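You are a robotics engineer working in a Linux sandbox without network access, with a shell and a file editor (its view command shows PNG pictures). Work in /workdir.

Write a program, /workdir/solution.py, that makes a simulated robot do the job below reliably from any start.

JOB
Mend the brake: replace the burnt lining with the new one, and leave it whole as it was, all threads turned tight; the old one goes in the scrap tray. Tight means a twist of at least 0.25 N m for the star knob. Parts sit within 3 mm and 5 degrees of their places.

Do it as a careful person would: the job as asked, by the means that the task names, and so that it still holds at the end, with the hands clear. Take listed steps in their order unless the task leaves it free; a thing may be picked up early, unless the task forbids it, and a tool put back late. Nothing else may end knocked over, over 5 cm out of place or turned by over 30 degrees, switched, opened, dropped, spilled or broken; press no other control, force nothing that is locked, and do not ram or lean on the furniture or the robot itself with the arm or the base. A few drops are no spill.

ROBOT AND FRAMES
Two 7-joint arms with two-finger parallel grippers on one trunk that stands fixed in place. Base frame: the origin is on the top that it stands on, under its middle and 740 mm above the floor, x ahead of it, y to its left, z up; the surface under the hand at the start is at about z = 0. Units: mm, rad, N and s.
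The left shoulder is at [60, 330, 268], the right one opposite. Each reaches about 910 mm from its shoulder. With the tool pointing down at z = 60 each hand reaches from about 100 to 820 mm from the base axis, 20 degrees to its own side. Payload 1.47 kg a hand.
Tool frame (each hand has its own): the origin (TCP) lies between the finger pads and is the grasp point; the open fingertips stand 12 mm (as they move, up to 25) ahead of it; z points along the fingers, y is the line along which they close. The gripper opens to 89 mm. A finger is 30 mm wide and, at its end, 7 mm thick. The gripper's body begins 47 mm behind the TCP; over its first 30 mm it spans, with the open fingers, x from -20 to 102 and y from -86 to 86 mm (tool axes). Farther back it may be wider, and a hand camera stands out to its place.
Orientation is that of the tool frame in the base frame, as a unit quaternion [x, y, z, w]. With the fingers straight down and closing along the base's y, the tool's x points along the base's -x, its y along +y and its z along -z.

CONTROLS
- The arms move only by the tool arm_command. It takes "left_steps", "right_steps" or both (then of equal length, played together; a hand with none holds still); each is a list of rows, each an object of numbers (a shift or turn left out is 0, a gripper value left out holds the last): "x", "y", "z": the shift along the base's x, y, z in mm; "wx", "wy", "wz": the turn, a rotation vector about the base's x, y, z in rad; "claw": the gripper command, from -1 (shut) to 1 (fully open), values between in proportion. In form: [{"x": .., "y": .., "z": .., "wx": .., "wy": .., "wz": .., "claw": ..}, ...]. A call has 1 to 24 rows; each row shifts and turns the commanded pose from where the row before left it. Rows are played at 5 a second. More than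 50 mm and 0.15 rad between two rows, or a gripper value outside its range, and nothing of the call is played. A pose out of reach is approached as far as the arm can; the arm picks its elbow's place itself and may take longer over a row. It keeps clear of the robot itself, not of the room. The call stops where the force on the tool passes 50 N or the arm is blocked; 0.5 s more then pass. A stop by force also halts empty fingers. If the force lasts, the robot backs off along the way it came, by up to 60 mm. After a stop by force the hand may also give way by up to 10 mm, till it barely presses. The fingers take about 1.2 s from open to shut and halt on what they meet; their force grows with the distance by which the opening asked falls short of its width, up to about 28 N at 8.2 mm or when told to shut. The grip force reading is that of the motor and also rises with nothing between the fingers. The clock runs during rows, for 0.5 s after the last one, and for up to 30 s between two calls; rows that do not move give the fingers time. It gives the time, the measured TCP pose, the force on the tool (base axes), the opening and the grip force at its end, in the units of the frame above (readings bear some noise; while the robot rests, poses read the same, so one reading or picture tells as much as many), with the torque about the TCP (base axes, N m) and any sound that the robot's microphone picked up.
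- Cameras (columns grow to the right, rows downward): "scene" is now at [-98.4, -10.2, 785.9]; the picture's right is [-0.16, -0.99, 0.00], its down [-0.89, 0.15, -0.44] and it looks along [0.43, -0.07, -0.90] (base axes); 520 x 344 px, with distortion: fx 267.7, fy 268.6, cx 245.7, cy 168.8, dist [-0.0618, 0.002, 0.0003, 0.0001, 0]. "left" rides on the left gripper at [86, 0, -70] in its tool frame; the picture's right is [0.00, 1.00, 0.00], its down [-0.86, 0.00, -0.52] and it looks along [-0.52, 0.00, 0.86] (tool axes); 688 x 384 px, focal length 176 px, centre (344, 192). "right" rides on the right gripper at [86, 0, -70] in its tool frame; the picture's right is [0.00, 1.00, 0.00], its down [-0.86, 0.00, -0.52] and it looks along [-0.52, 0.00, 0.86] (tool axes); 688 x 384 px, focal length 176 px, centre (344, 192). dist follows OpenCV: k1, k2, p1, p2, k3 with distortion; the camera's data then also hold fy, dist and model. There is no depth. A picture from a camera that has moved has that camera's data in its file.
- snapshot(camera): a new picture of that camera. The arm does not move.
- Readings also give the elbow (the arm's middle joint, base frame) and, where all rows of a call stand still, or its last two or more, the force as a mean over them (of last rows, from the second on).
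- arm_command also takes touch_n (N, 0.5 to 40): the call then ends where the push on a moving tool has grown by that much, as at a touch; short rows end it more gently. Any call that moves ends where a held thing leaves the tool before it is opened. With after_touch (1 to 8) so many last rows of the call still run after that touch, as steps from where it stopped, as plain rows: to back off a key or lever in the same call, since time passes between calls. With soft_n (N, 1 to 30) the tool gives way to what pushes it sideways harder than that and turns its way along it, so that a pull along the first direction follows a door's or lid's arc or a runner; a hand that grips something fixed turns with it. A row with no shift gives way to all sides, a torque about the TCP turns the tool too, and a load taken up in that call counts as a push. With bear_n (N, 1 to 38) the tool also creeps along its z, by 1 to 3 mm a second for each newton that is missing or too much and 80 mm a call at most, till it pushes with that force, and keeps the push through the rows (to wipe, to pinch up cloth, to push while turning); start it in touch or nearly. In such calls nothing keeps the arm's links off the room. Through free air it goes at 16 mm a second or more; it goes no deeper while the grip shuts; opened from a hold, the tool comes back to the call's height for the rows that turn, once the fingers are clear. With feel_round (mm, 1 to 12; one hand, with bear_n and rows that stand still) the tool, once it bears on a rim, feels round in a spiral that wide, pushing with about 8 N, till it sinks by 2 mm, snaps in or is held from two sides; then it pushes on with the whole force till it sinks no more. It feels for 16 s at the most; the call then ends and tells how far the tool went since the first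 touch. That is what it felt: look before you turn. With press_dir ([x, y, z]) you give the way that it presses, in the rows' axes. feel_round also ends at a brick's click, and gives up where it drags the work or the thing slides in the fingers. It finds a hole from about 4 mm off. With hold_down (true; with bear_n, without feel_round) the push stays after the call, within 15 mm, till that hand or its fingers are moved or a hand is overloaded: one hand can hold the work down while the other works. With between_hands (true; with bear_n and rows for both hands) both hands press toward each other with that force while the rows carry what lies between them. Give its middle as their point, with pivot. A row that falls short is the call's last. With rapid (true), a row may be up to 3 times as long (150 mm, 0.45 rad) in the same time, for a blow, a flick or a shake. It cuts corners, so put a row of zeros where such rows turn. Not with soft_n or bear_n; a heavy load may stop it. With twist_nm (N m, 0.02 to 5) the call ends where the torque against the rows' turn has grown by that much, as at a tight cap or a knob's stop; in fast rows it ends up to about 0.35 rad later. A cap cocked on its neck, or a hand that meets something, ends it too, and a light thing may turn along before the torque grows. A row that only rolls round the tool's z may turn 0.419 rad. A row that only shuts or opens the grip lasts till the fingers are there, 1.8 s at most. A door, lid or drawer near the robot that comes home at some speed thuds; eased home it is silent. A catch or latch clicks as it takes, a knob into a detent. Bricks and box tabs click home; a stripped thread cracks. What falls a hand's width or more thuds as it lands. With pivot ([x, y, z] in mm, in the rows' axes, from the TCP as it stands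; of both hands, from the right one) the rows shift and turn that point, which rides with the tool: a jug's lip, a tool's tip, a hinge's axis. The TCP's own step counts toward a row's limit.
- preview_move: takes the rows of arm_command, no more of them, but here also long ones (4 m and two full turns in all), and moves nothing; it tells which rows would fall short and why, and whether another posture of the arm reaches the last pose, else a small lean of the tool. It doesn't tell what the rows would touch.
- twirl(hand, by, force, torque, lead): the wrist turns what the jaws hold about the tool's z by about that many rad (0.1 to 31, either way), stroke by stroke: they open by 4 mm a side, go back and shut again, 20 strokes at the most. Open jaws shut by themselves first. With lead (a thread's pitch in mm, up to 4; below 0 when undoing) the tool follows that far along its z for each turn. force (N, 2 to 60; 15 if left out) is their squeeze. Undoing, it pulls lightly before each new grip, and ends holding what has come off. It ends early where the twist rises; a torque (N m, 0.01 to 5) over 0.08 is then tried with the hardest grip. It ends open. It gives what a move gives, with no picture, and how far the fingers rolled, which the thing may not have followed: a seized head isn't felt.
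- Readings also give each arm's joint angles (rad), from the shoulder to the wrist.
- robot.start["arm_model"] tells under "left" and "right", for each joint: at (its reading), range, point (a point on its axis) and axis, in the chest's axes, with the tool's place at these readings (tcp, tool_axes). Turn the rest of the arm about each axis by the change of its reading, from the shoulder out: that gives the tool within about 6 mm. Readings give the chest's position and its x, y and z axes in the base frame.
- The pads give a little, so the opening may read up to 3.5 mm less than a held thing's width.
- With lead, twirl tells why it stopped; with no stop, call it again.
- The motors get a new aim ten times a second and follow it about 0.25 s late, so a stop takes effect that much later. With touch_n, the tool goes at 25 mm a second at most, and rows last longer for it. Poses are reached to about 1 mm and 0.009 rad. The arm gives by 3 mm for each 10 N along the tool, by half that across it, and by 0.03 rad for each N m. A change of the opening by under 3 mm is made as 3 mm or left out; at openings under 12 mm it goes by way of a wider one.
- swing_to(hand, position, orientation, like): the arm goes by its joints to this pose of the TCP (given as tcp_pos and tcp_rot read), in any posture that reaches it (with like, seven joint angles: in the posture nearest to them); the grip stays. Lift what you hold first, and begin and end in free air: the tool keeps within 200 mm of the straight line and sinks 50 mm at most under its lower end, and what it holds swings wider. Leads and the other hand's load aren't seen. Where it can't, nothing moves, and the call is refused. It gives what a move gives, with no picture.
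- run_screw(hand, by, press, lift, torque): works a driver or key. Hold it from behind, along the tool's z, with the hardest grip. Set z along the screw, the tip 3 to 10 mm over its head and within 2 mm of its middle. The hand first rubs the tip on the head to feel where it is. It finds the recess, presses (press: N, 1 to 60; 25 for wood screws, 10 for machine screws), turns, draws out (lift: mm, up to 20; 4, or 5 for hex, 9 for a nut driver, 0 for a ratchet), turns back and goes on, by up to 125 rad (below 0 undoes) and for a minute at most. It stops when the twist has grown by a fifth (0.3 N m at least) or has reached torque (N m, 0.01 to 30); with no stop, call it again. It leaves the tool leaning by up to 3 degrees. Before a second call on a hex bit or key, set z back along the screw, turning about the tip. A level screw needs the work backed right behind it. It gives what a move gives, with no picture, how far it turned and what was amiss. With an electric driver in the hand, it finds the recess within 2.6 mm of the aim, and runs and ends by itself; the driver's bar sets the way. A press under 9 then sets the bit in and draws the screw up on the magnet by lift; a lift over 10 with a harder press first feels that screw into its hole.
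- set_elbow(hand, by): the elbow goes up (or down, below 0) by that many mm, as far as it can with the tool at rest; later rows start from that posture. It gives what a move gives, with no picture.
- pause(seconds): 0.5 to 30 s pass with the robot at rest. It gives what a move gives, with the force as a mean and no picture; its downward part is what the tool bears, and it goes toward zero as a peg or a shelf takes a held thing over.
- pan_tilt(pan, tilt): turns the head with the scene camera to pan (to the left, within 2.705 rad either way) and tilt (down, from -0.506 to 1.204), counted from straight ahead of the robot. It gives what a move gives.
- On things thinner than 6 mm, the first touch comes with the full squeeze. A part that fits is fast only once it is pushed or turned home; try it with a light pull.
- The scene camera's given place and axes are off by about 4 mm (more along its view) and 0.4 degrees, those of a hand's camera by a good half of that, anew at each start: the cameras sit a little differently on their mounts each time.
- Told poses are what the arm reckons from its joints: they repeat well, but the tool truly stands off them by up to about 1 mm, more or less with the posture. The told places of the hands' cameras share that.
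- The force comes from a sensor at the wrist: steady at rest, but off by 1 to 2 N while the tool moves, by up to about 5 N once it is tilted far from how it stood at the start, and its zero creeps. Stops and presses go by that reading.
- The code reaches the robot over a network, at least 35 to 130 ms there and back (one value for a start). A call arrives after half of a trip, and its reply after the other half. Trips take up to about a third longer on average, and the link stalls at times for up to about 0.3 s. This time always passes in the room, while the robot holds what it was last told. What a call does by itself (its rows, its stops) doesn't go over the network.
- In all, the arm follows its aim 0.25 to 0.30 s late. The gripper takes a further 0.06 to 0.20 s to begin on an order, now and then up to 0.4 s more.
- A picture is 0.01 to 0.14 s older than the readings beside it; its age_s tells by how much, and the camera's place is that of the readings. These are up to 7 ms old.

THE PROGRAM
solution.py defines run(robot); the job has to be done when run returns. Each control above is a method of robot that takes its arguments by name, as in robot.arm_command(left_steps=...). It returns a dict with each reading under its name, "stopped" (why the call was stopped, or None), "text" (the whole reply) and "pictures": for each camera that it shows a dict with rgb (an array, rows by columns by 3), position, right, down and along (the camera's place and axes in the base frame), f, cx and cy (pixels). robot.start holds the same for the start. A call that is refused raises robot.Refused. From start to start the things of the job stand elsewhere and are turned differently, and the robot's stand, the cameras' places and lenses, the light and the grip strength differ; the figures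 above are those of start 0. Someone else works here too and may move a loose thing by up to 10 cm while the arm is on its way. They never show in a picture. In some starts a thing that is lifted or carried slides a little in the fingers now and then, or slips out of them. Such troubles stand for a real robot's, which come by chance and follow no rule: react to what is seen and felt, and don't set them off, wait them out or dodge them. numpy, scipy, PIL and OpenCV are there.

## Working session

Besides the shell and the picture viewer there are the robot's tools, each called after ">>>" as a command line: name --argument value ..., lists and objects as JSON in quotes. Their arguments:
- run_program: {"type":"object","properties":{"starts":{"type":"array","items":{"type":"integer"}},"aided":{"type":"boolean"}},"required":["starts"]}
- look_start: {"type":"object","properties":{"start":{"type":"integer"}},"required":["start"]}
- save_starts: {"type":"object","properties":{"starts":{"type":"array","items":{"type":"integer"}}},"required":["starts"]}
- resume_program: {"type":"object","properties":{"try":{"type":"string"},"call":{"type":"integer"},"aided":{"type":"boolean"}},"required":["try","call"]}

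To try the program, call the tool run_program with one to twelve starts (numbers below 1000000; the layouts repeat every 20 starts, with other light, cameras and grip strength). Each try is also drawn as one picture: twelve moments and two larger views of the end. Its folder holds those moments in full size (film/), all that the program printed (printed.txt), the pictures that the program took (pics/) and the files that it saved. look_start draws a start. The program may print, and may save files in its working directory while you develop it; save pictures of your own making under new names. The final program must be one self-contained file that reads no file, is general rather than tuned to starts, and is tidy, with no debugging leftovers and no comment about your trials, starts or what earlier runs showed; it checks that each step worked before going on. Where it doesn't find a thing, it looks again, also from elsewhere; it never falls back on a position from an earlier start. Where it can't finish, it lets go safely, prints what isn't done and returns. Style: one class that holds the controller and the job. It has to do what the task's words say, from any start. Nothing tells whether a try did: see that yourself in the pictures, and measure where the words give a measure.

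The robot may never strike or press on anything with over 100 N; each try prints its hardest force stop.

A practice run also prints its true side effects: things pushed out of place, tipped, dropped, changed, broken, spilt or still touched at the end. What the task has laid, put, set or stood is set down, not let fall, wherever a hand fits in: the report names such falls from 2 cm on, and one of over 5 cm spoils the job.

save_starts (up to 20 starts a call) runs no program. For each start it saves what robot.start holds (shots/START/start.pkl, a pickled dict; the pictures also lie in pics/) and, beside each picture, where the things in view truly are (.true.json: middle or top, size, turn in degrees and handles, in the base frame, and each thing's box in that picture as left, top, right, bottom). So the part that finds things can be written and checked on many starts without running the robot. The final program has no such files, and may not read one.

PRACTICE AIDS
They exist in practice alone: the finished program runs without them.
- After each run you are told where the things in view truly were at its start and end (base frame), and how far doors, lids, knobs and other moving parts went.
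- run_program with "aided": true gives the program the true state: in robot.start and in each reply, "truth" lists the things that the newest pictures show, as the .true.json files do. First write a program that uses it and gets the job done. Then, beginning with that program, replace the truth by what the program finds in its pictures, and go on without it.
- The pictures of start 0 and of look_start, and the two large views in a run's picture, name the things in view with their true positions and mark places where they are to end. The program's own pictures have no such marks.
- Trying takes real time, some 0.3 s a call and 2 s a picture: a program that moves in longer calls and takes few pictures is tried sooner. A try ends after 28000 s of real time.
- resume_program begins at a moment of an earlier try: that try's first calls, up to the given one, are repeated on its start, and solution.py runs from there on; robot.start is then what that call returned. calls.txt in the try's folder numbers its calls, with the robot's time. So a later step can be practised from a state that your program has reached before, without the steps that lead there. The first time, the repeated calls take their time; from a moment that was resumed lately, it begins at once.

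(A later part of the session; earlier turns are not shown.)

>>> run_program --starts '[234,235,236,237,238,239,240,241,242,243,244,245]'

```text
start 234: the program ran to its end; ended at 672 s after 418 calls; force stops 0; side effects: none; picture: runs/081_start234/film.png
truly, at the start (base frame, mm): lining middle [171.0, 241.0, 6.0], turned 21.0 degrees; brake disc middle [310.0, 50.0, 58.0], turned -90.0 degrees; lining middle [322.0, 50.0, 69.0], turned -90.0 degrees; spring plate middle [310.0, 50.0, 91.0], turned -90.0 degrees; star knob middle [310.0, 50.0, 119.0], turned -90.0 degrees; burnt lining middle [322.0, 50.0, 46.0], turned -90.0 degrees; scrap top [315.0, -266.0, 4.0], turned -111.0 degrees; brake leaflet middle [602.0, -58.0, 133.0], turned -104.0 degrees; scrap tray middle [315.0, -266.0, 13.0], turned -111.0 degrees
truly, at the end (base frame, mm): lining middle [321.0, 50.0, 46.0], turned -90.0 degrees; brake disc middle [310.0, 50.0, 57.0], turned -90.0 degrees; lining middle [322.0, 50.0, 69.0], turned -90.0 degrees; spring plate middle [309.0, 50.0, 91.0], turned -88.0 degrees; star knob middle [310.0, 50.0, 119.0], turned 75.0 degrees; burnt lining middle [315.0, -267.0, 10.0], turned -133.0 degrees; scrap top [315.0, -266.0, 4.0], turned -111.0 degrees; brake leaflet middle [602.0, -58.0, 133.0], turned -104.0 degrees
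Trying again: the spring plate slipped out of the fingers.
The brake is mended.

start 235: the program ran to its end; ended at 577 s after 375 calls; force stops 0; side effects: none; picture: runs/081_start235/film.png
truly, at the start (base frame, mm): lining middle [451.0, 112.0, 6.0], turned 155.0 degrees; brake disc middle [310.0, 50.0, 58.0], turned -90.0 degrees; lining middle [322.0, 50.0, 69.0], turned -90.0 degrees; spring plate middle [310.0, 50.0, 91.0], turned -90.0 degrees; star knob middle [310.0, 50.0, 119.0], turned -90.0 degrees; burnt lining middle [322.0, 50.0, 46.0], turned -90.0 degrees; scrap top [239.0, -112.0, 4.0], turned -118.0 degrees; brake leaflet middle [659.0, 181.0, 133.0], turned -97.0 degrees; scrap tray middle [239.0, -112.0, 13.0], turned -118.0 degrees
truly, at the end (base frame, mm): lining middle [322.0, 50.0, 46.0], turned -91.0 degrees; brake disc middle [310.0, 50.0, 57.0], turned -88.0 degrees; lining middle [323.0, 50.0, 69.0], turned -90.0 degrees; spring plate middle [310.0, 49.0, 91.0], turned -91.0 degrees; star knob middle [310.0, 50.0, 119.0], turned -28.0 degrees; burnt lining middle [240.0, -111.0, 10.0], turned -117.0 degrees; scrap top [239.0, -112.0, 4.0], turned -118.0 degrees; scrap tray middle [239.0, -112.0, 13.0], turned -118.0 degrees
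The brake is mended.

start 236: the program ran to its end; ended at 603 s after 388 calls; force stops 0; side effects: none; picture: runs/081_start236/film.png
truly, at the start (base frame, mm): lining middle [261.0, 235.0, 6.0], turned 103.0 degrees; brake disc middle [310.0, 50.0, 58.0], turned -90.0 degrees; lining middle [322.0, 50.0, 69.0], turned -90.0 degrees; spring plate middle [310.0, 50.0, 91.0], turned -90.0 degrees; star knob middle [310.0, 50.0, 119.0], turned -90.0 degrees; burnt lining middle [322.0, 50.0, 46.0], turned -90.0 degrees; scrap top [289.0, -231.0, 4.0], turned -78.0 degrees; scrap tray middle [289.0, -231.0, 13.0], turned -78.0 degrees; brake leaflet middle [575.0, 4.0, 133.0], turned -109.0 degrees
truly, at the end (base frame, mm): lining middle [321.0, 50.0, 46.0], turned -90.0 degrees; brake disc middle [310.0, 50.0, 57.0], turned -88.0 degrees; lining middle [322.0, 50.0, 69.0], turned -90.0 degrees; spring plate middle [310.0, 49.0, 91.0], turned -91.0 degrees; star knob middle [310.0, 50.0, 119.0], turned 83.0 degrees; burnt lining middle [290.0, -231.0, 10.0], turned -168.0 degrees; scrap top [289.0, -231.0, 4.0], turned -78.0 degrees; brake leaflet middle [575.0, 4.0, 133.0], turned -109.0 degrees; scrap tray middle [289.0, -231.0, 13.0], turned -78.0 degrees
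The brake is mended.

start 237: the program ran to its end; ended at 614 s after 389 calls; force stops 0; side effects: none; picture: runs/081_start237/film.png
truly, at the start (base frame, mm): lining middle [154.0, 241.0, 6.0], turned -36.0 degrees; brake disc middle [310.0, 50.0, 58.0], turned -90.0 degrees; lining middle [322.0, 50.0, 69.0], turned -90.0 degrees; spring plate middle [310.0, 50.0, 91.0], turned -90.0 degrees; star knob middle [310.0, 50.0, 119.0], turned -90.0 degrees; burnt lining middle [322.0, 50.0, 46.0], turned -90.0 degrees; scrap top [214.0, -167.0, 4.0], turned -96.0 degrees; scrap tray middle [214.0, -167.0, 13.0], turned -96.0 degrees; brake leaflet middle [624.0, 61.0, 133.0], turned -103.0 degrees
truly, at the end (base frame, mm): lining middle [321.0, 50.0, 46.0], turned -90.0 degrees; brake disc middle [310.0, 50.0, 57.0], turned -90.0 degrees; lining middle [322.0, 50.0, 69.0], turned -90.0 degrees; spring plate middle [310.0, 49.0, 91.0], turned -88.0 degrees; star knob middle [310.0, 50.0, 119.0], turned 74.0 degrees; burnt lining middle [214.0, -168.0, 10.0], turned -119.0 degrees; scrap top [214.0, -167.0, 4.0], turned -96.0 degrees; brake leaflet middle [624.0, 61.0, 133.0], turned -103.0 degrees; scrap tray middle [214.0, -167.0, 13.0], turned -96.0 degrees
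Trying again: the spring plate slipped out of the fingers.
The brake is mended.

start 238: the program ran to its end; ended at 693 s after 410 calls; force stops 0; side effects: none; picture: runs/081_start238/film.png
truly, at the start (base frame, mm): lining middle [200.0, 266.0, 6.0], turned 8.0 degrees; brake disc middle [310.0, 150.0, 58.0], turned -90.0 degrees; lining middle [322.0, 150.0, 69.0], turned -90.0 degrees; spring plate middle [310.0, 150.0, 91.0], turned -90.0 degrees; star knob middle [310.0, 150.0, 119.0], turned -90.0 degrees; burnt lining middle [322.0, 150.0, 46.0], turned -90.0 degrees; scrap top [366.0, -163.0, 4.0], turned -127.0 degrees; brake leaflet middle [582.0, 214.0, 133.0], turned -75.0 degrees; scrap tray middle [366.0, -163.0, 13.0], turned -127.0 degrees
truly, at the end (base frame, mm): lining middle [321.0, 150.0, 46.0], turned -90.0 degrees; brake disc middle [310.0, 150.0, 57.0], turned -92.0 degrees; lining middle [322.0, 150.0, 69.0], turned -90.0 degrees; spring plate middle [311.0, 149.0, 91.0], turned -90.0 degrees; star knob middle [310.0, 150.0, 119.0], turned 81.0 degrees; burnt lining middle [365.0, -165.0, 10.0], turned 166.0 degrees; scrap top [366.0, -163.0, 4.0], turned -127.0 degrees; brake leaflet middle [582.0, 214.0, 133.0], turned -75.0 degrees
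Trying again: the fingers missed the new lining.
The brake is mended.

start 239: the program ran to its end; ended at 624 s after 383 calls; force stops 0; side effects: none; picture: runs/081_start239/film.png
truly, at the start (base frame, mm): lining middle [403.0, 138.0, 6.0], turned -35.0 degrees; brake disc middle [310.0, 150.0, 58.0], turned -90.0 degrees; lining middle [322.0, 150.0, 69.0], turned -90.0 degrees; spring plate middle [310.0, 150.0, 91.0], turned -90.0 degrees; star knob middle [310.0, 150.0, 119.0], turned -90.0 degrees; burnt lining middle [322.0, 150.0, 46.0], turned -90.0 degrees; scrap top [301.0, -140.0, 4.0], turned -114.0 degrees; scrap tray middle [301.0, -140.0, 13.0], turned -114.0 degrees; brake leaflet middle [640.0, 201.0, 133.0], turned -77.0 degrees
truly, at the end (base frame, mm): lining middle [321.0, 150.0, 46.0], turned -89.0 degrees; brake disc middle [310.0, 150.0, 57.0], turned -89.0 degrees; lining middle [322.0, 150.0, 69.0], turned -90.0 degrees; spring plate middle [310.0, 150.0, 91.0], turned -90.0 degrees; star knob middle [310.0, 150.0, 119.0], turned 72.0 degrees; burnt lining middle [301.0, -140.0, 10.0], turned -114.0 degrees; scrap top [301.0, -140.0, 4.0], turned -114.0 degrees; brake leaflet middle [640.0, 201.0, 133.0], turned -77.0 degrees
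The brake is mended.

start 240: the program ran to its end; ended at 640 s after 415 calls; force stops 0; side effects: none; picture: runs/081_start240/film.png
truly, at the start (base frame, mm): lining middle [195.0, 112.0, 6.0], turned 125.0 degrees; brake disc middle [310.0, 100.0, 58.0], turned -90.0 degrees; lining middle [322.0, 100.0, 69.0], turned -90.0 degrees; spring plate middle [310.0, 100.0, 91.0], turned -90.0 degrees; star knob middle [310.0, 100.0, 119.0], turned -90.0 degrees; burnt lining middle [322.0, 100.0, 46.0], turned -90.0 degrees; scrap top [358.0, -197.0, 4.0], turned -107.0 degrees; brake leaflet middle [572.0, 149.0, 133.0], turned -103.0 degrees; scrap tray middle [358.0, -197.0, 13.0], turned -107.0 degrees
truly, at the end (base frame, mm): lining middle [321.0, 100.0, 46.0], turned -91.0 degrees; brake disc middle [310.0, 100.0, 57.0], turned -92.0 degrees; lining middle [322.0, 100.0, 69.0], turned -90.0 degrees; spring plate middle [310.0, 99.0, 91.0], turned -88.0 degrees; star knob middle [310.0, 100.0, 119.0], turned 130.0 degrees; burnt lining middle [358.0, -198.0, 10.0], turned -174.0 degrees; scrap top [358.0, -197.0, 4.0], turned -107.0 degrees; brake leaflet middle [572.0, 149.0, 133.0], turned -103.0 degrees
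Trying again: the star knob slipped out of the fingers.
The brake is mended.

start 241: the program ran to its end; ended at 597 s after 378 calls; force stops 0; side effects: none; picture: runs/081_start241/film.png
truly, at the start (base frame, mm): lining middle [279.0, 207.0, 6.0], turned 61.0 degrees; brake disc middle [310.0, 50.0, 58.0], turned -90.0 degrees; lining middle [322.0, 50.0, 69.0], turned -90.0 degrees; spring plate middle [310.0, 50.0, 91.0], turned -90.0 degrees; star knob middle [310.0, 50.0, 119.0], turned -90.0 degrees; burnt lining middle [322.0, 50.0, 46.0], turned -90.0 degrees; scrap top [454.0, -218.0, 4.0], turned -73.0 degrees; scrap tray middle [454.0, -218.0, 13.0], turned -73.0 degrees; brake leaflet middle [642.0, 112.0, 133.0], turned -104.0 degrees
truly, at the end (base frame, mm): lining middle [321.0, 50.0, 46.0], turned -90.0 degrees; brake disc middle [310.0, 50.0, 57.0], turned -90.0 degrees; lining middle [322.0, 50.0, 69.0], turned -90.0 degrees; spring plate middle [310.0, 49.0, 91.0], turned -90.0 degrees; star knob middle [310.0, 50.0, 119.0], turned 83.0 degrees; burnt lining middle [454.0, -218.0, 10.0], turned -163.0 degrees; scrap top [454.0, -218.0, 4.0], turned -73.0 degrees; brake leaflet middle [642.0, 112.0, 133.0], turned -104.0 degrees
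Trying again: the brake disc is not where it was.
The brake is mended.

start 242: the program ran to its end; ended at 654 s after 387 calls; force stops 0; side effects: none; picture: runs/081_start242/film.png
truly, at the start (base frame, mm): lining middle [125.0, 180.0, 6.0], turned -51.0 degrees; brake disc middle [260.0, 150.0, 58.0], turned -90.0 degrees; lining middle [272.0, 150.0, 69.0], turned -90.0 degrees; spring plate middle [260.0, 150.0, 91.0], turned -90.0 degrees; star knob middle [260.0, 150.0, 119.0], turned -90.0 degrees; burnt lining middle [272.0, 150.0, 46.0], turned -90.0 degrees; scrap top [187.0, 0.0, 4.0], turned -121.0 degrees; brake leaflet middle [522.0, 94.0, 133.0], turned -91.0 degrees; scrap tray middle [187.0, 0.0, 13.0], turned -121.0 degrees
truly, at the end (base frame, mm): lining middle [271.0, 150.0, 46.0], turned -90.0 degrees; brake disc middle [260.0, 150.0, 57.0], turned -90.0 degrees; lining middle [272.0, 150.0, 69.0], turned -90.0 degrees; spring plate middle [260.0, 149.0, 91.0], turned -88.0 degrees; star knob middle [260.0, 150.0, 119.0], turned -38.0 degrees; burnt lining middle [187.0, -1.0, 10.0], turned 149.0 degrees; scrap top [187.0, 0.0, 4.0], turned -121.0 degrees; brake leaflet middle [522.0, 94.0, 133.0], turned -91.0 degrees; scrap tray middle [187.0, 0.0, 13.0], turned -121.0 degrees
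Trying again: the brake disc slipped out of the fingers.
The brake is mended.

start 243: the program ran to its end; ended at 697 s after 431 calls; force stops 0; side effects: none; picture: runs/081_start243/film.png
truly, at the start (base frame, mm): lining middle [212.0, 223.0, 6.0], turned -65.0 degrees; brake disc middle [260.0, 100.0, 58.0], turned -90.0 degrees; lining middle [272.0, 100.0, 69.0], turned -90.0 degrees; spring plate middle [260.0, 100.0, 91.0], turned -90.0 degrees; star knob middle [260.0, 100.0, 119.0], turned -90.0 degrees; burnt lining middle [272.0, 100.0, 46.0], turned -90.0 degrees; scrap top [214.0, -81.0, 4.0], turned -78.0 degrees; brake leaflet middle [545.0, -25.0, 133.0], turned -79.0 degrees; scrap tray middle [214.0, -81.0, 13.0], turned -78.0 degrees
truly, at the end (base frame, mm): lining middle [271.0, 100.0, 46.0], turned -90.0 degrees; brake disc middle [260.0, 100.0, 57.0], turned -90.0 degrees; lining middle [272.0, 100.0, 69.0], turned -90.0 degrees; spring plate middle [260.0, 99.0, 91.0], turned -89.0 degrees; star knob middle [260.0, 100.0, 119.0], turned 53.0 degrees; burnt lining middle [214.0, -81.0, 10.0], turned -169.0 degrees; scrap top [214.0, -81.0, 4.0], turned -78.0 degrees; scrap tray middle [214.0, -81.0, 13.0], turned -78.0 degrees; brake leaflet middle [545.0, -25.0, 133.0], turned -79.0 degrees
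Trying again: the brake disc slipped out of the fingers.
Trying again: the fingers missed the brake disc.
The brake is mended.

start 244: the program ran to its end; ended at 623 s after 386 calls; force stops 0; side effects: none; picture: runs/081_start244/film.png
truly, at the start (base frame, mm): lining middle [229.0, 134.0, 6.0], turned -50.0 degrees; brake disc middle [310.0, 50.0, 58.0], turned -90.0 degrees; lining middle [322.0, 50.0, 69.0], turned -90.0 degrees; spring plate middle [310.0, 50.0, 91.0], turned -90.0 degrees; star knob middle [310.0, 50.0, 119.0], turned -90.0 degrees; burnt lining middle [322.0, 50.0, 46.0], turned -90.0 degrees; scrap top [268.0, -128.0, 4.0], turned -121.0 degrees; brake leaflet middle [593.0, 32.0, 133.0], turned -101.0 degrees; scrap tray middle [268.0, -128.0, 13.0], turned -121.0 degrees
truly, at the end (base frame, mm): lining middle [320.0, 50.0, 46.0], turned -90.0 degrees; brake disc middle [310.0, 50.0, 57.0], turned -91.0 degrees; lining middle [322.0, 51.0, 69.0], turned -90.0 degrees; spring plate middle [310.0, 49.0, 91.0], turned -87.0 degrees; star knob middle [310.0, 50.0, 119.0], turned 73.0 degrees; burnt lining middle [269.0, -129.0, 10.0], turned -121.0 degrees; scrap top [268.0, -128.0, 4.0], turned -121.0 degrees; brake leaflet middle [593.0, 32.0, 133.0], turned -101.0 degrees; scrap tray middle [268.0, -128.0, 13.0], turned -121.0 degrees
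Trying again: the fingers missed the upper lining.
The brake is mended.

start 245: the program ran to its end; ended at 662 s after 398 calls; force stops 0; side effects: none; picture: runs/081_start245/film.png
truly, at the start (base frame, mm): lining middle [181.0, 319.0, 6.0], turned -133.0 degrees; brake disc middle [310.0, 100.0, 58.0], turned -90.0 degrees; lining middle [322.0, 100.0, 69.0], turned -90.0 degrees; spring plate middle [310.0, 100.0, 91.0], turned -90.0 degrees; star knob middle [310.0, 100.0, 119.0], turned -90.0 degrees; burnt lining middle [322.0, 100.0, 46.0], turned -90.0 degrees; scrap top [230.0, -153.0, 4.0], turned -104.0 degrees; brake leaflet middle [645.0, 89.0, 133.0], turned -79.0 degrees; scrap tray middle [230.0, -153.0, 13.0], turned -104.0 degrees; wrapped toilet roll middle [742.0, 630.0, 49.0], turned -5.0 degrees
truly, at the end (base frame, mm): lining middle [321.0, 100.0, 46.0], turned -90.0 degrees; brake disc middle [310.0, 100.0, 57.0], turned -91.0 degrees; lining middle [322.0, 100.0, 69.0], turned -90.0 degrees; spring plate middle [310.0, 99.0, 91.0], turned -88.0 degrees; star knob middle [310.0, 100.0, 119.0], turned 71.0 degrees; burnt lining middle [228.0, -153.0, 10.0], turned -171.0 degrees; scrap top [230.0, -153.0, 4.0], turned -104.0 degrees; brake leaflet middle [645.0, 89.0, 133.0], turned -79.0 degrees; scrap tray middle [230.0, -153.0, 13.0], turned -104.0 degrees
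Trying again: the spring plate slipped out of the fingers.
The brake is mended.
```

```bash
cd /workdir && cmp solution.py final_081.py && cmp solution.py runs/081_start245/solution.py && echo same && grep -nE "open\(|truth|pickle|import os|\.json" solution.py; echo "file-access check done"
```

```text
same
file-access check done
```

View /workdir/runs/081_start240/film.png

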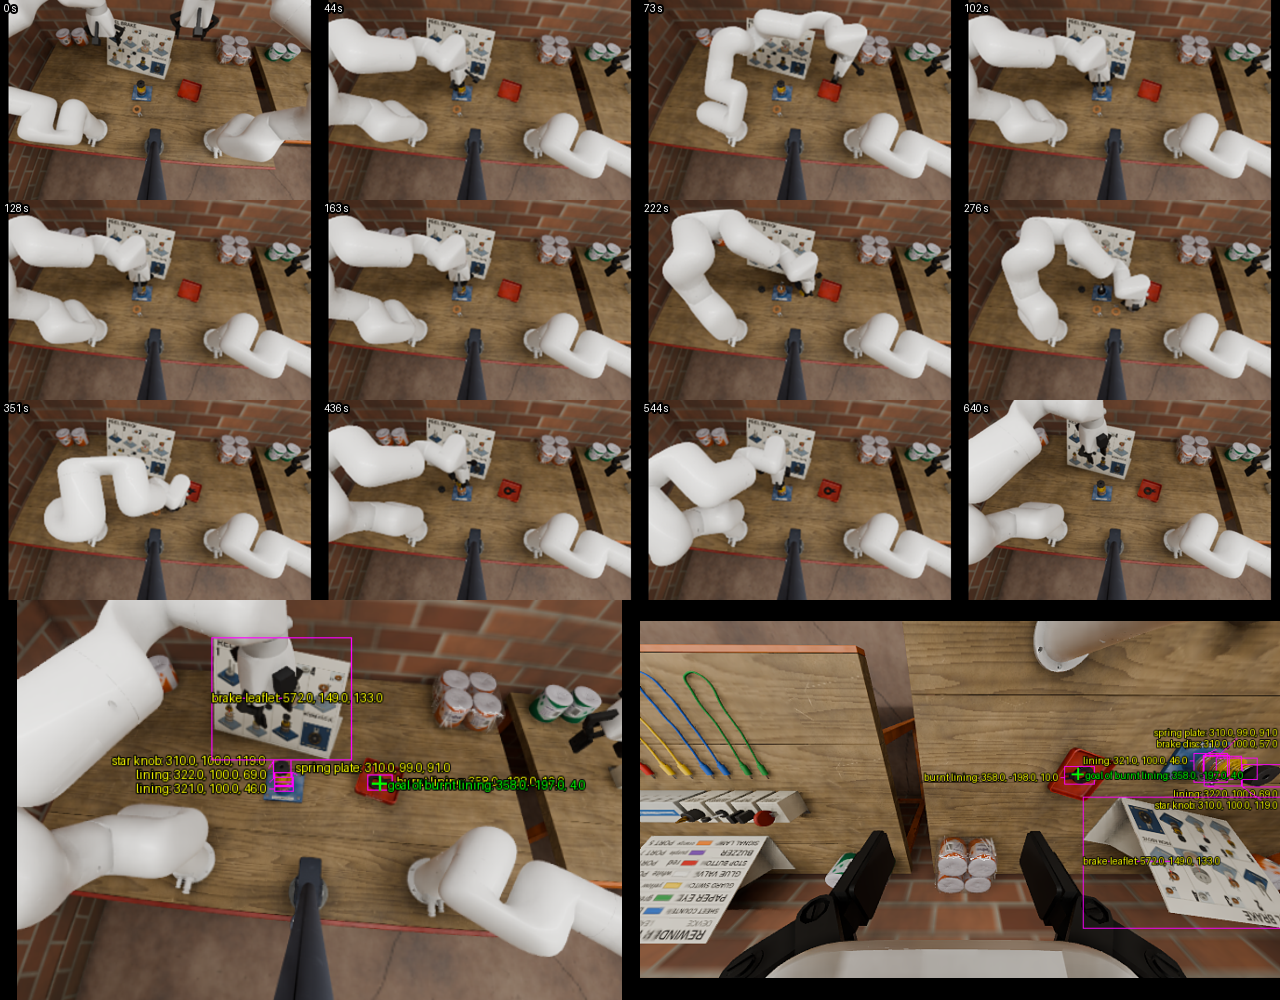

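>>> run_program --starts '[246,247,248,249,250,251,252,253]'

```text
start 246: the program ran to its end; ended at 643 s after 428 calls; force stops 0; side effects: none; picture: runs/082_start246/film.png
truly, at the start (base frame, mm): lining middle [406.0, 141.0, 6.0], turned -40.0 degrees; brake disc middle [260.0, 0.0, 58.0], turned -90.0 degrees; lining middle [272.0, 0.0, 69.0], turned -90.0 degrees; spring plate middle [260.0, 0.0, 91.0], turned -90.0 degrees; star knob middle [260.0, 0.0, 119.0], turned -90.0 degrees; burnt lining middle [272.0, 0.0, 46.0], turned -90.0 degrees; scrap top [227.0, -278.0, 4.0], turned -80.0 degrees; brake leaflet middle [616.0, -17.0, 133.0], turned -89.0 degrees; scrap tray middle [227.0, -278.0, 13.0], turned -80.0 degrees
truly, at the end (base frame, mm): lining middle [271.0, 0.0, 46.0], turned -90.0 degrees; brake disc middle [260.0, 0.0, 57.0], turned 91.0 degrees; lining middle [270.0, 0.0, 69.0], turned -89.0 degrees; spring plate middle [260.0, -1.0, 91.0], turned -90.0 degrees; star knob middle [260.0, 0.0, 119.0], turned 173.0 degrees; burnt lining middle [228.0, -279.0, 10.0], turned -79.0 degrees; scrap top [227.0, -278.0, 4.0], turned -80.0 degrees; brake leaflet middle [616.0, -17.0, 133.0], turned -89.0 degrees; scrap tray middle [227.0, -278.0, 13.0], turned -80.0 degrees
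Trying again: the star knob slipped out of the fingers.
Trying again: the brake disc slipped out of the fingers.
Trying again: the brake disc slipped out of the fingers.
The brake is mended.

start 247: the program ran to its end; ended at 636 s after 364 calls; force stops 0; side effects: none; picture: runs/082_start247/film.png
truly, at the start (base frame, mm): lining middle [283.0, 294.0, 6.0], turned -123.0 degrees; brake disc middle [310.0, 50.0, 58.0], turned -90.0 degrees; lining middle [322.0, 50.0, 69.0], turned -90.0 degrees; spring plate middle [310.0, 50.0, 91.0], turned -90.0 degrees; star knob middle [310.0, 50.0, 119.0], turned -90.0 degrees; burnt lining middle [322.0, 50.0, 46.0], turned -90.0 degrees; scrap top [301.0, -167.0, 4.0], turned -109.0 degrees; brake leaflet middle [560.0, 54.0, 133.0], turned -98.0 degrees; scrap tray middle [301.0, -167.0, 13.0], turned -109.0 degrees
truly, at the end (base frame, mm): lining middle [321.0, 50.0, 46.0], turned -90.0 degrees; brake disc middle [310.0, 50.0, 57.0], turned -91.0 degrees; lining middle [322.0, 49.0, 69.0], turned -90.0 degrees; spring plate middle [310.0, 49.0, 91.0], turned -90.0 degrees; star knob middle [310.0, 50.0, 119.0], turned 180.0 degrees; burnt lining middle [300.0, -169.0, 10.0], turned 162.0 degrees; scrap top [301.0, -167.0, 4.0], turned -109.0 degrees; brake leaflet middle [560.0, 54.0, 133.0], turned -98.0 degrees; scrap tray middle [301.0, -167.0, 13.0], turned -109.0 degrees
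The brake is mended.

start 248: the program ran to its end; ended at 627 s after 408 calls; force stops 0; side effects: none; picture: runs/082_start248/film.png
truly, at the start (base frame, mm): lining middle [413.0, 184.0, 6.0], turned -37.0 degrees; brake disc middle [310.0, 50.0, 58.0], turned -90.0 degrees; lining middle [322.0, 50.0, 69.0], turned -90.0 degrees; spring plate middle [310.0, 50.0, 91.0], turned -90.0 degrees; star knob middle [310.0, 50.0, 119.0], turned -90.0 degrees; burnt lining middle [322.0, 50.0, 46.0], turned -90.0 degrees; scrap top [203.0, -200.0, 4.0], turned -129.0 degrees; brake leaflet middle [580.0, 82.0, 133.0], turned -90.0 degrees; scrap tray middle [203.0, -200.0, 13.0], turned -129.0 degrees
truly, at the end (base frame, mm): lining middle [321.0, 50.0, 46.0], turned -90.0 degrees; brake disc middle [310.0, 50.0, 57.0], turned -92.0 degrees; lining middle [322.0, 50.0, 69.0], turned -90.0 degrees; spring plate middle [310.0, 49.0, 91.0], turned -92.0 degrees; star knob middle [310.0, 50.0, 119.0], turned 71.0 degrees; burnt lining middle [204.0, -202.0, 10.0], turned 164.0 degrees; scrap top [203.0, -200.0, 4.0], turned -129.0 degrees; brake leaflet middle [580.0, 82.0, 133.0], turned -90.0 degrees; scrap tray middle [203.0, -200.0, 13.0], turned -129.0 degrees
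Trying again: the fingers missed the brake disc.
The brake is mended.

start 249: the program ran to its end; ended at 619 s after 385 calls; force stops 0; side effects: none; picture: runs/082_start249/film.png
truly, at the start (base frame, mm): lining middle [307.0, 268.0, 6.0], turned 83.0 degrees; brake disc middle [310.0, 100.0, 58.0], turned -90.0 degrees; lining middle [322.0, 100.0, 69.0], turned -90.0 degrees; spring plate middle [310.0, 100.0, 91.0], turned -90.0 degrees; star knob middle [310.0, 100.0, 119.0], turned -90.0 degrees; burnt lining middle [322.0, 100.0, 46.0], turned -90.0 degrees; scrap top [226.0, -163.0, 4.0], turned -123.0 degrees; brake leaflet middle [556.0, 127.0, 133.0], turned -92.0 degrees; scrap tray middle [226.0, -163.0, 13.0], turned -123.0 degrees
truly, at the end (base frame, mm): lining middle [321.0, 100.0, 46.0], turned -90.0 degrees; brake disc middle [310.0, 100.0, 57.0], turned -91.0 degrees; lining middle [322.0, 100.0, 69.0], turned -90.0 degrees; spring plate middle [310.0, 99.0, 91.0], turned -90.0 degrees; star knob middle [310.0, 100.0, 119.0], turned 99.0 degrees; burnt lining middle [225.0, -164.0, 10.0], turned 147.0 degrees; scrap top [226.0, -163.0, 4.0], turned -123.0 degrees; brake leaflet middle [556.0, 127.0, 133.0], turned -92.0 degrees; scrap tray middle [226.0, -163.0, 13.0], turned -123.0 degrees
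Trying again: the fingers missed the star knob.
The brake is mended.

start 250: the program ran to its end; ended at 582 s after 374 calls; force stops 0; side effects: none; picture: runs/082_start250/film.png
truly, at the start (base frame, mm): lining middle [268.0, 143.0, 6.0], turned 127.0 degrees; brake disc middle [310.0, 50.0, 58.0], turned -90.0 degrees; lining middle [322.0, 50.0, 69.0], turned -90.0 degrees; spring plate middle [310.0, 50.0, 91.0], turned -90.0 degrees; star knob middle [310.0, 50.0, 119.0], turned -90.0 degrees; burnt lining middle [322.0, 50.0, 46.0], turned -90.0 degrees; scrap top [202.0, -193.0, 4.0], turned -87.0 degrees; scrap tray middle [202.0, -193.0, 13.0], turned -87.0 degrees; brake leaflet middle [690.0, -4.0, 133.0], turned -93.0 degrees
truly, at the end (base frame, mm): lining middle [322.0, 50.0, 46.0], turned -89.0 degrees; brake disc middle [310.0, 50.0, 57.0], turned -90.0 degrees; lining middle [323.0, 50.0, 69.0], turned -90.0 degrees; spring plate middle [310.0, 50.0, 91.0], turned -88.0 degrees; star knob middle [310.0, 50.0, 119.0], turned 82.0 degrees; burnt lining middle [201.0, -194.0, 10.0], turned -177.0 degrees; scrap top [202.0, -193.0, 4.0], turned -87.0 degrees; scrap tray middle [202.0, -193.0, 13.0], turned -87.0 degrees
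The brake is mended.

start 251: the program ran to its end; ended at 694 s after 448 calls; force stops 0; side effects: none; picture: runs/082_start251/film.png
truly, at the start (base frame, mm): lining middle [327.0, 181.0, 6.0], turned 130.0 degrees; brake disc middle [310.0, 50.0, 58.0], turned -90.0 degrees; lining middle [322.0, 50.0, 69.0], turned -90.0 degrees; spring plate middle [310.0, 50.0, 91.0], turned -90.0 degrees; star knob middle [310.0, 50.0, 119.0], turned -90.0 degrees; burnt lining middle [322.0, 50.0, 46.0], turned -90.0 degrees; scrap top [308.0, -149.0, 4.0], turned -124.0 degrees; scrap tray middle [308.0, -149.0, 13.0], turned -124.0 degrees; brake leaflet middle [620.0, -53.0, 133.0], turned -84.0 degrees
truly, at the end (base frame, mm): lining middle [321.0, 49.0, 46.0], turned -90.0 degrees; brake disc middle [310.0, 50.0, 57.0], turned -180.0 degrees; lining middle [321.0, 50.0, 69.0], turned -90.0 degrees; spring plate middle [310.0, 49.0, 91.0], turned -83.0 degrees; star knob middle [310.0, 50.0, 119.0], turned 90.0 degrees; burnt lining middle [308.0, -149.0, 10.0], turned -124.0 degrees; scrap top [308.0, -149.0, 4.0], turned -124.0 degrees; scrap tray middle [308.0, -149.0, 13.0], turned -124.0 degrees; brake leaflet middle [620.0, -53.0, 133.0], turned -84.0 degrees
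Trying again: the spring plate slipped out of the fingers.
Trying again: the brake disc slipped out of the fingers.
Trying again: the brake disc slipped out of the fingers.
The brake is mended.

start 252: the program ran to its end; ended at 690 s after 413 calls; force stops 0; side effects: none; picture: runs/082_start252/film.png
truly, at the start (base frame, mm): lining middle [209.0, 369.0, 6.0], turned -63.0 degrees; brake disc middle [260.0, 50.0, 58.0], turned -90.0 degrees; lining middle [272.0, 50.0, 69.0], turned -90.0 degrees; spring plate middle [260.0, 50.0, 91.0], turned -90.0 degrees; star knob middle [260.0, 50.0, 119.0], turned -90.0 degrees; burnt lining middle [272.0, 50.0, 46.0], turned -90.0 degrees; scrap top [224.0, -209.0, 4.0], turned -113.0 degrees; brake leaflet middle [541.0, -54.0, 133.0], turned -90.0 degrees
truly, at the end (base frame, mm): lining middle [272.0, 50.0, 46.0], turned -90.0 degrees; brake disc middle [260.0, 50.0, 57.0], turned -89.0 degrees; lining middle [272.0, 50.0, 69.0], turned -89.0 degrees; spring plate middle [260.0, 50.0, 91.0], turned -88.0 degrees; star knob middle [260.0, 50.0, 119.0], turned 77.0 degrees; burnt lining middle [223.0, -211.0, 10.0], turned -136.0 degrees; scrap top [224.0, -209.0, 4.0], turned -113.0 degrees; brake leaflet middle [541.0, -54.0, 133.0], turned -90.0 degrees; scrap tray middle [224.0, -209.0, 13.0], turned -113.0 degrees
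The brake is mended.

start 253: the program ran to its end; ended at 570 s after 349 calls; force stops 0; side effects: none; picture: runs/082_start253/film.png
truly, at the start (base frame, mm): lining middle [333.0, 169.0, 6.0], turned 140.0 degrees; brake disc middle [310.0, 50.0, 58.0], turned -90.0 degrees; lining middle [322.0, 50.0, 69.0], turned -90.0 degrees; spring plate middle [310.0, 50.0, 91.0], turned -90.0 degrees; star knob middle [310.0, 50.0, 119.0], turned -90.0 degrees; burnt lining middle [322.0, 50.0, 46.0], turned -90.0 degrees; scrap top [384.0, -162.0, 4.0], turned -58.0 degrees; scrap tray middle [384.0, -162.0, 13.0], turned -58.0 degrees; brake leaflet middle [629.0, 105.0, 133.0], turned -99.0 degrees
truly, at the end (base frame, mm): lining middle [321.0, 50.0, 46.0], turned -90.0 degrees; brake disc middle [310.0, 50.0, 57.0], turned -91.0 degrees; lining middle [321.0, 50.0, 69.0], turned -90.0 degrees; spring plate middle [310.0, 49.0, 91.0], turned -89.0 degrees; star knob middle [310.0, 50.0, 119.0], turned 91.0 degrees; burnt lining middle [382.0, -164.0, 10.0], turned -148.0 degrees; scrap top [384.0, -162.0, 4.0], turned -58.0 degrees; scrap tray middle [384.0, -162.0, 13.0], turned -58.0 degrees; brake leaflet middle [629.0, 105.0, 133.0], turned -99.0 degrees
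The brake is mended.
```

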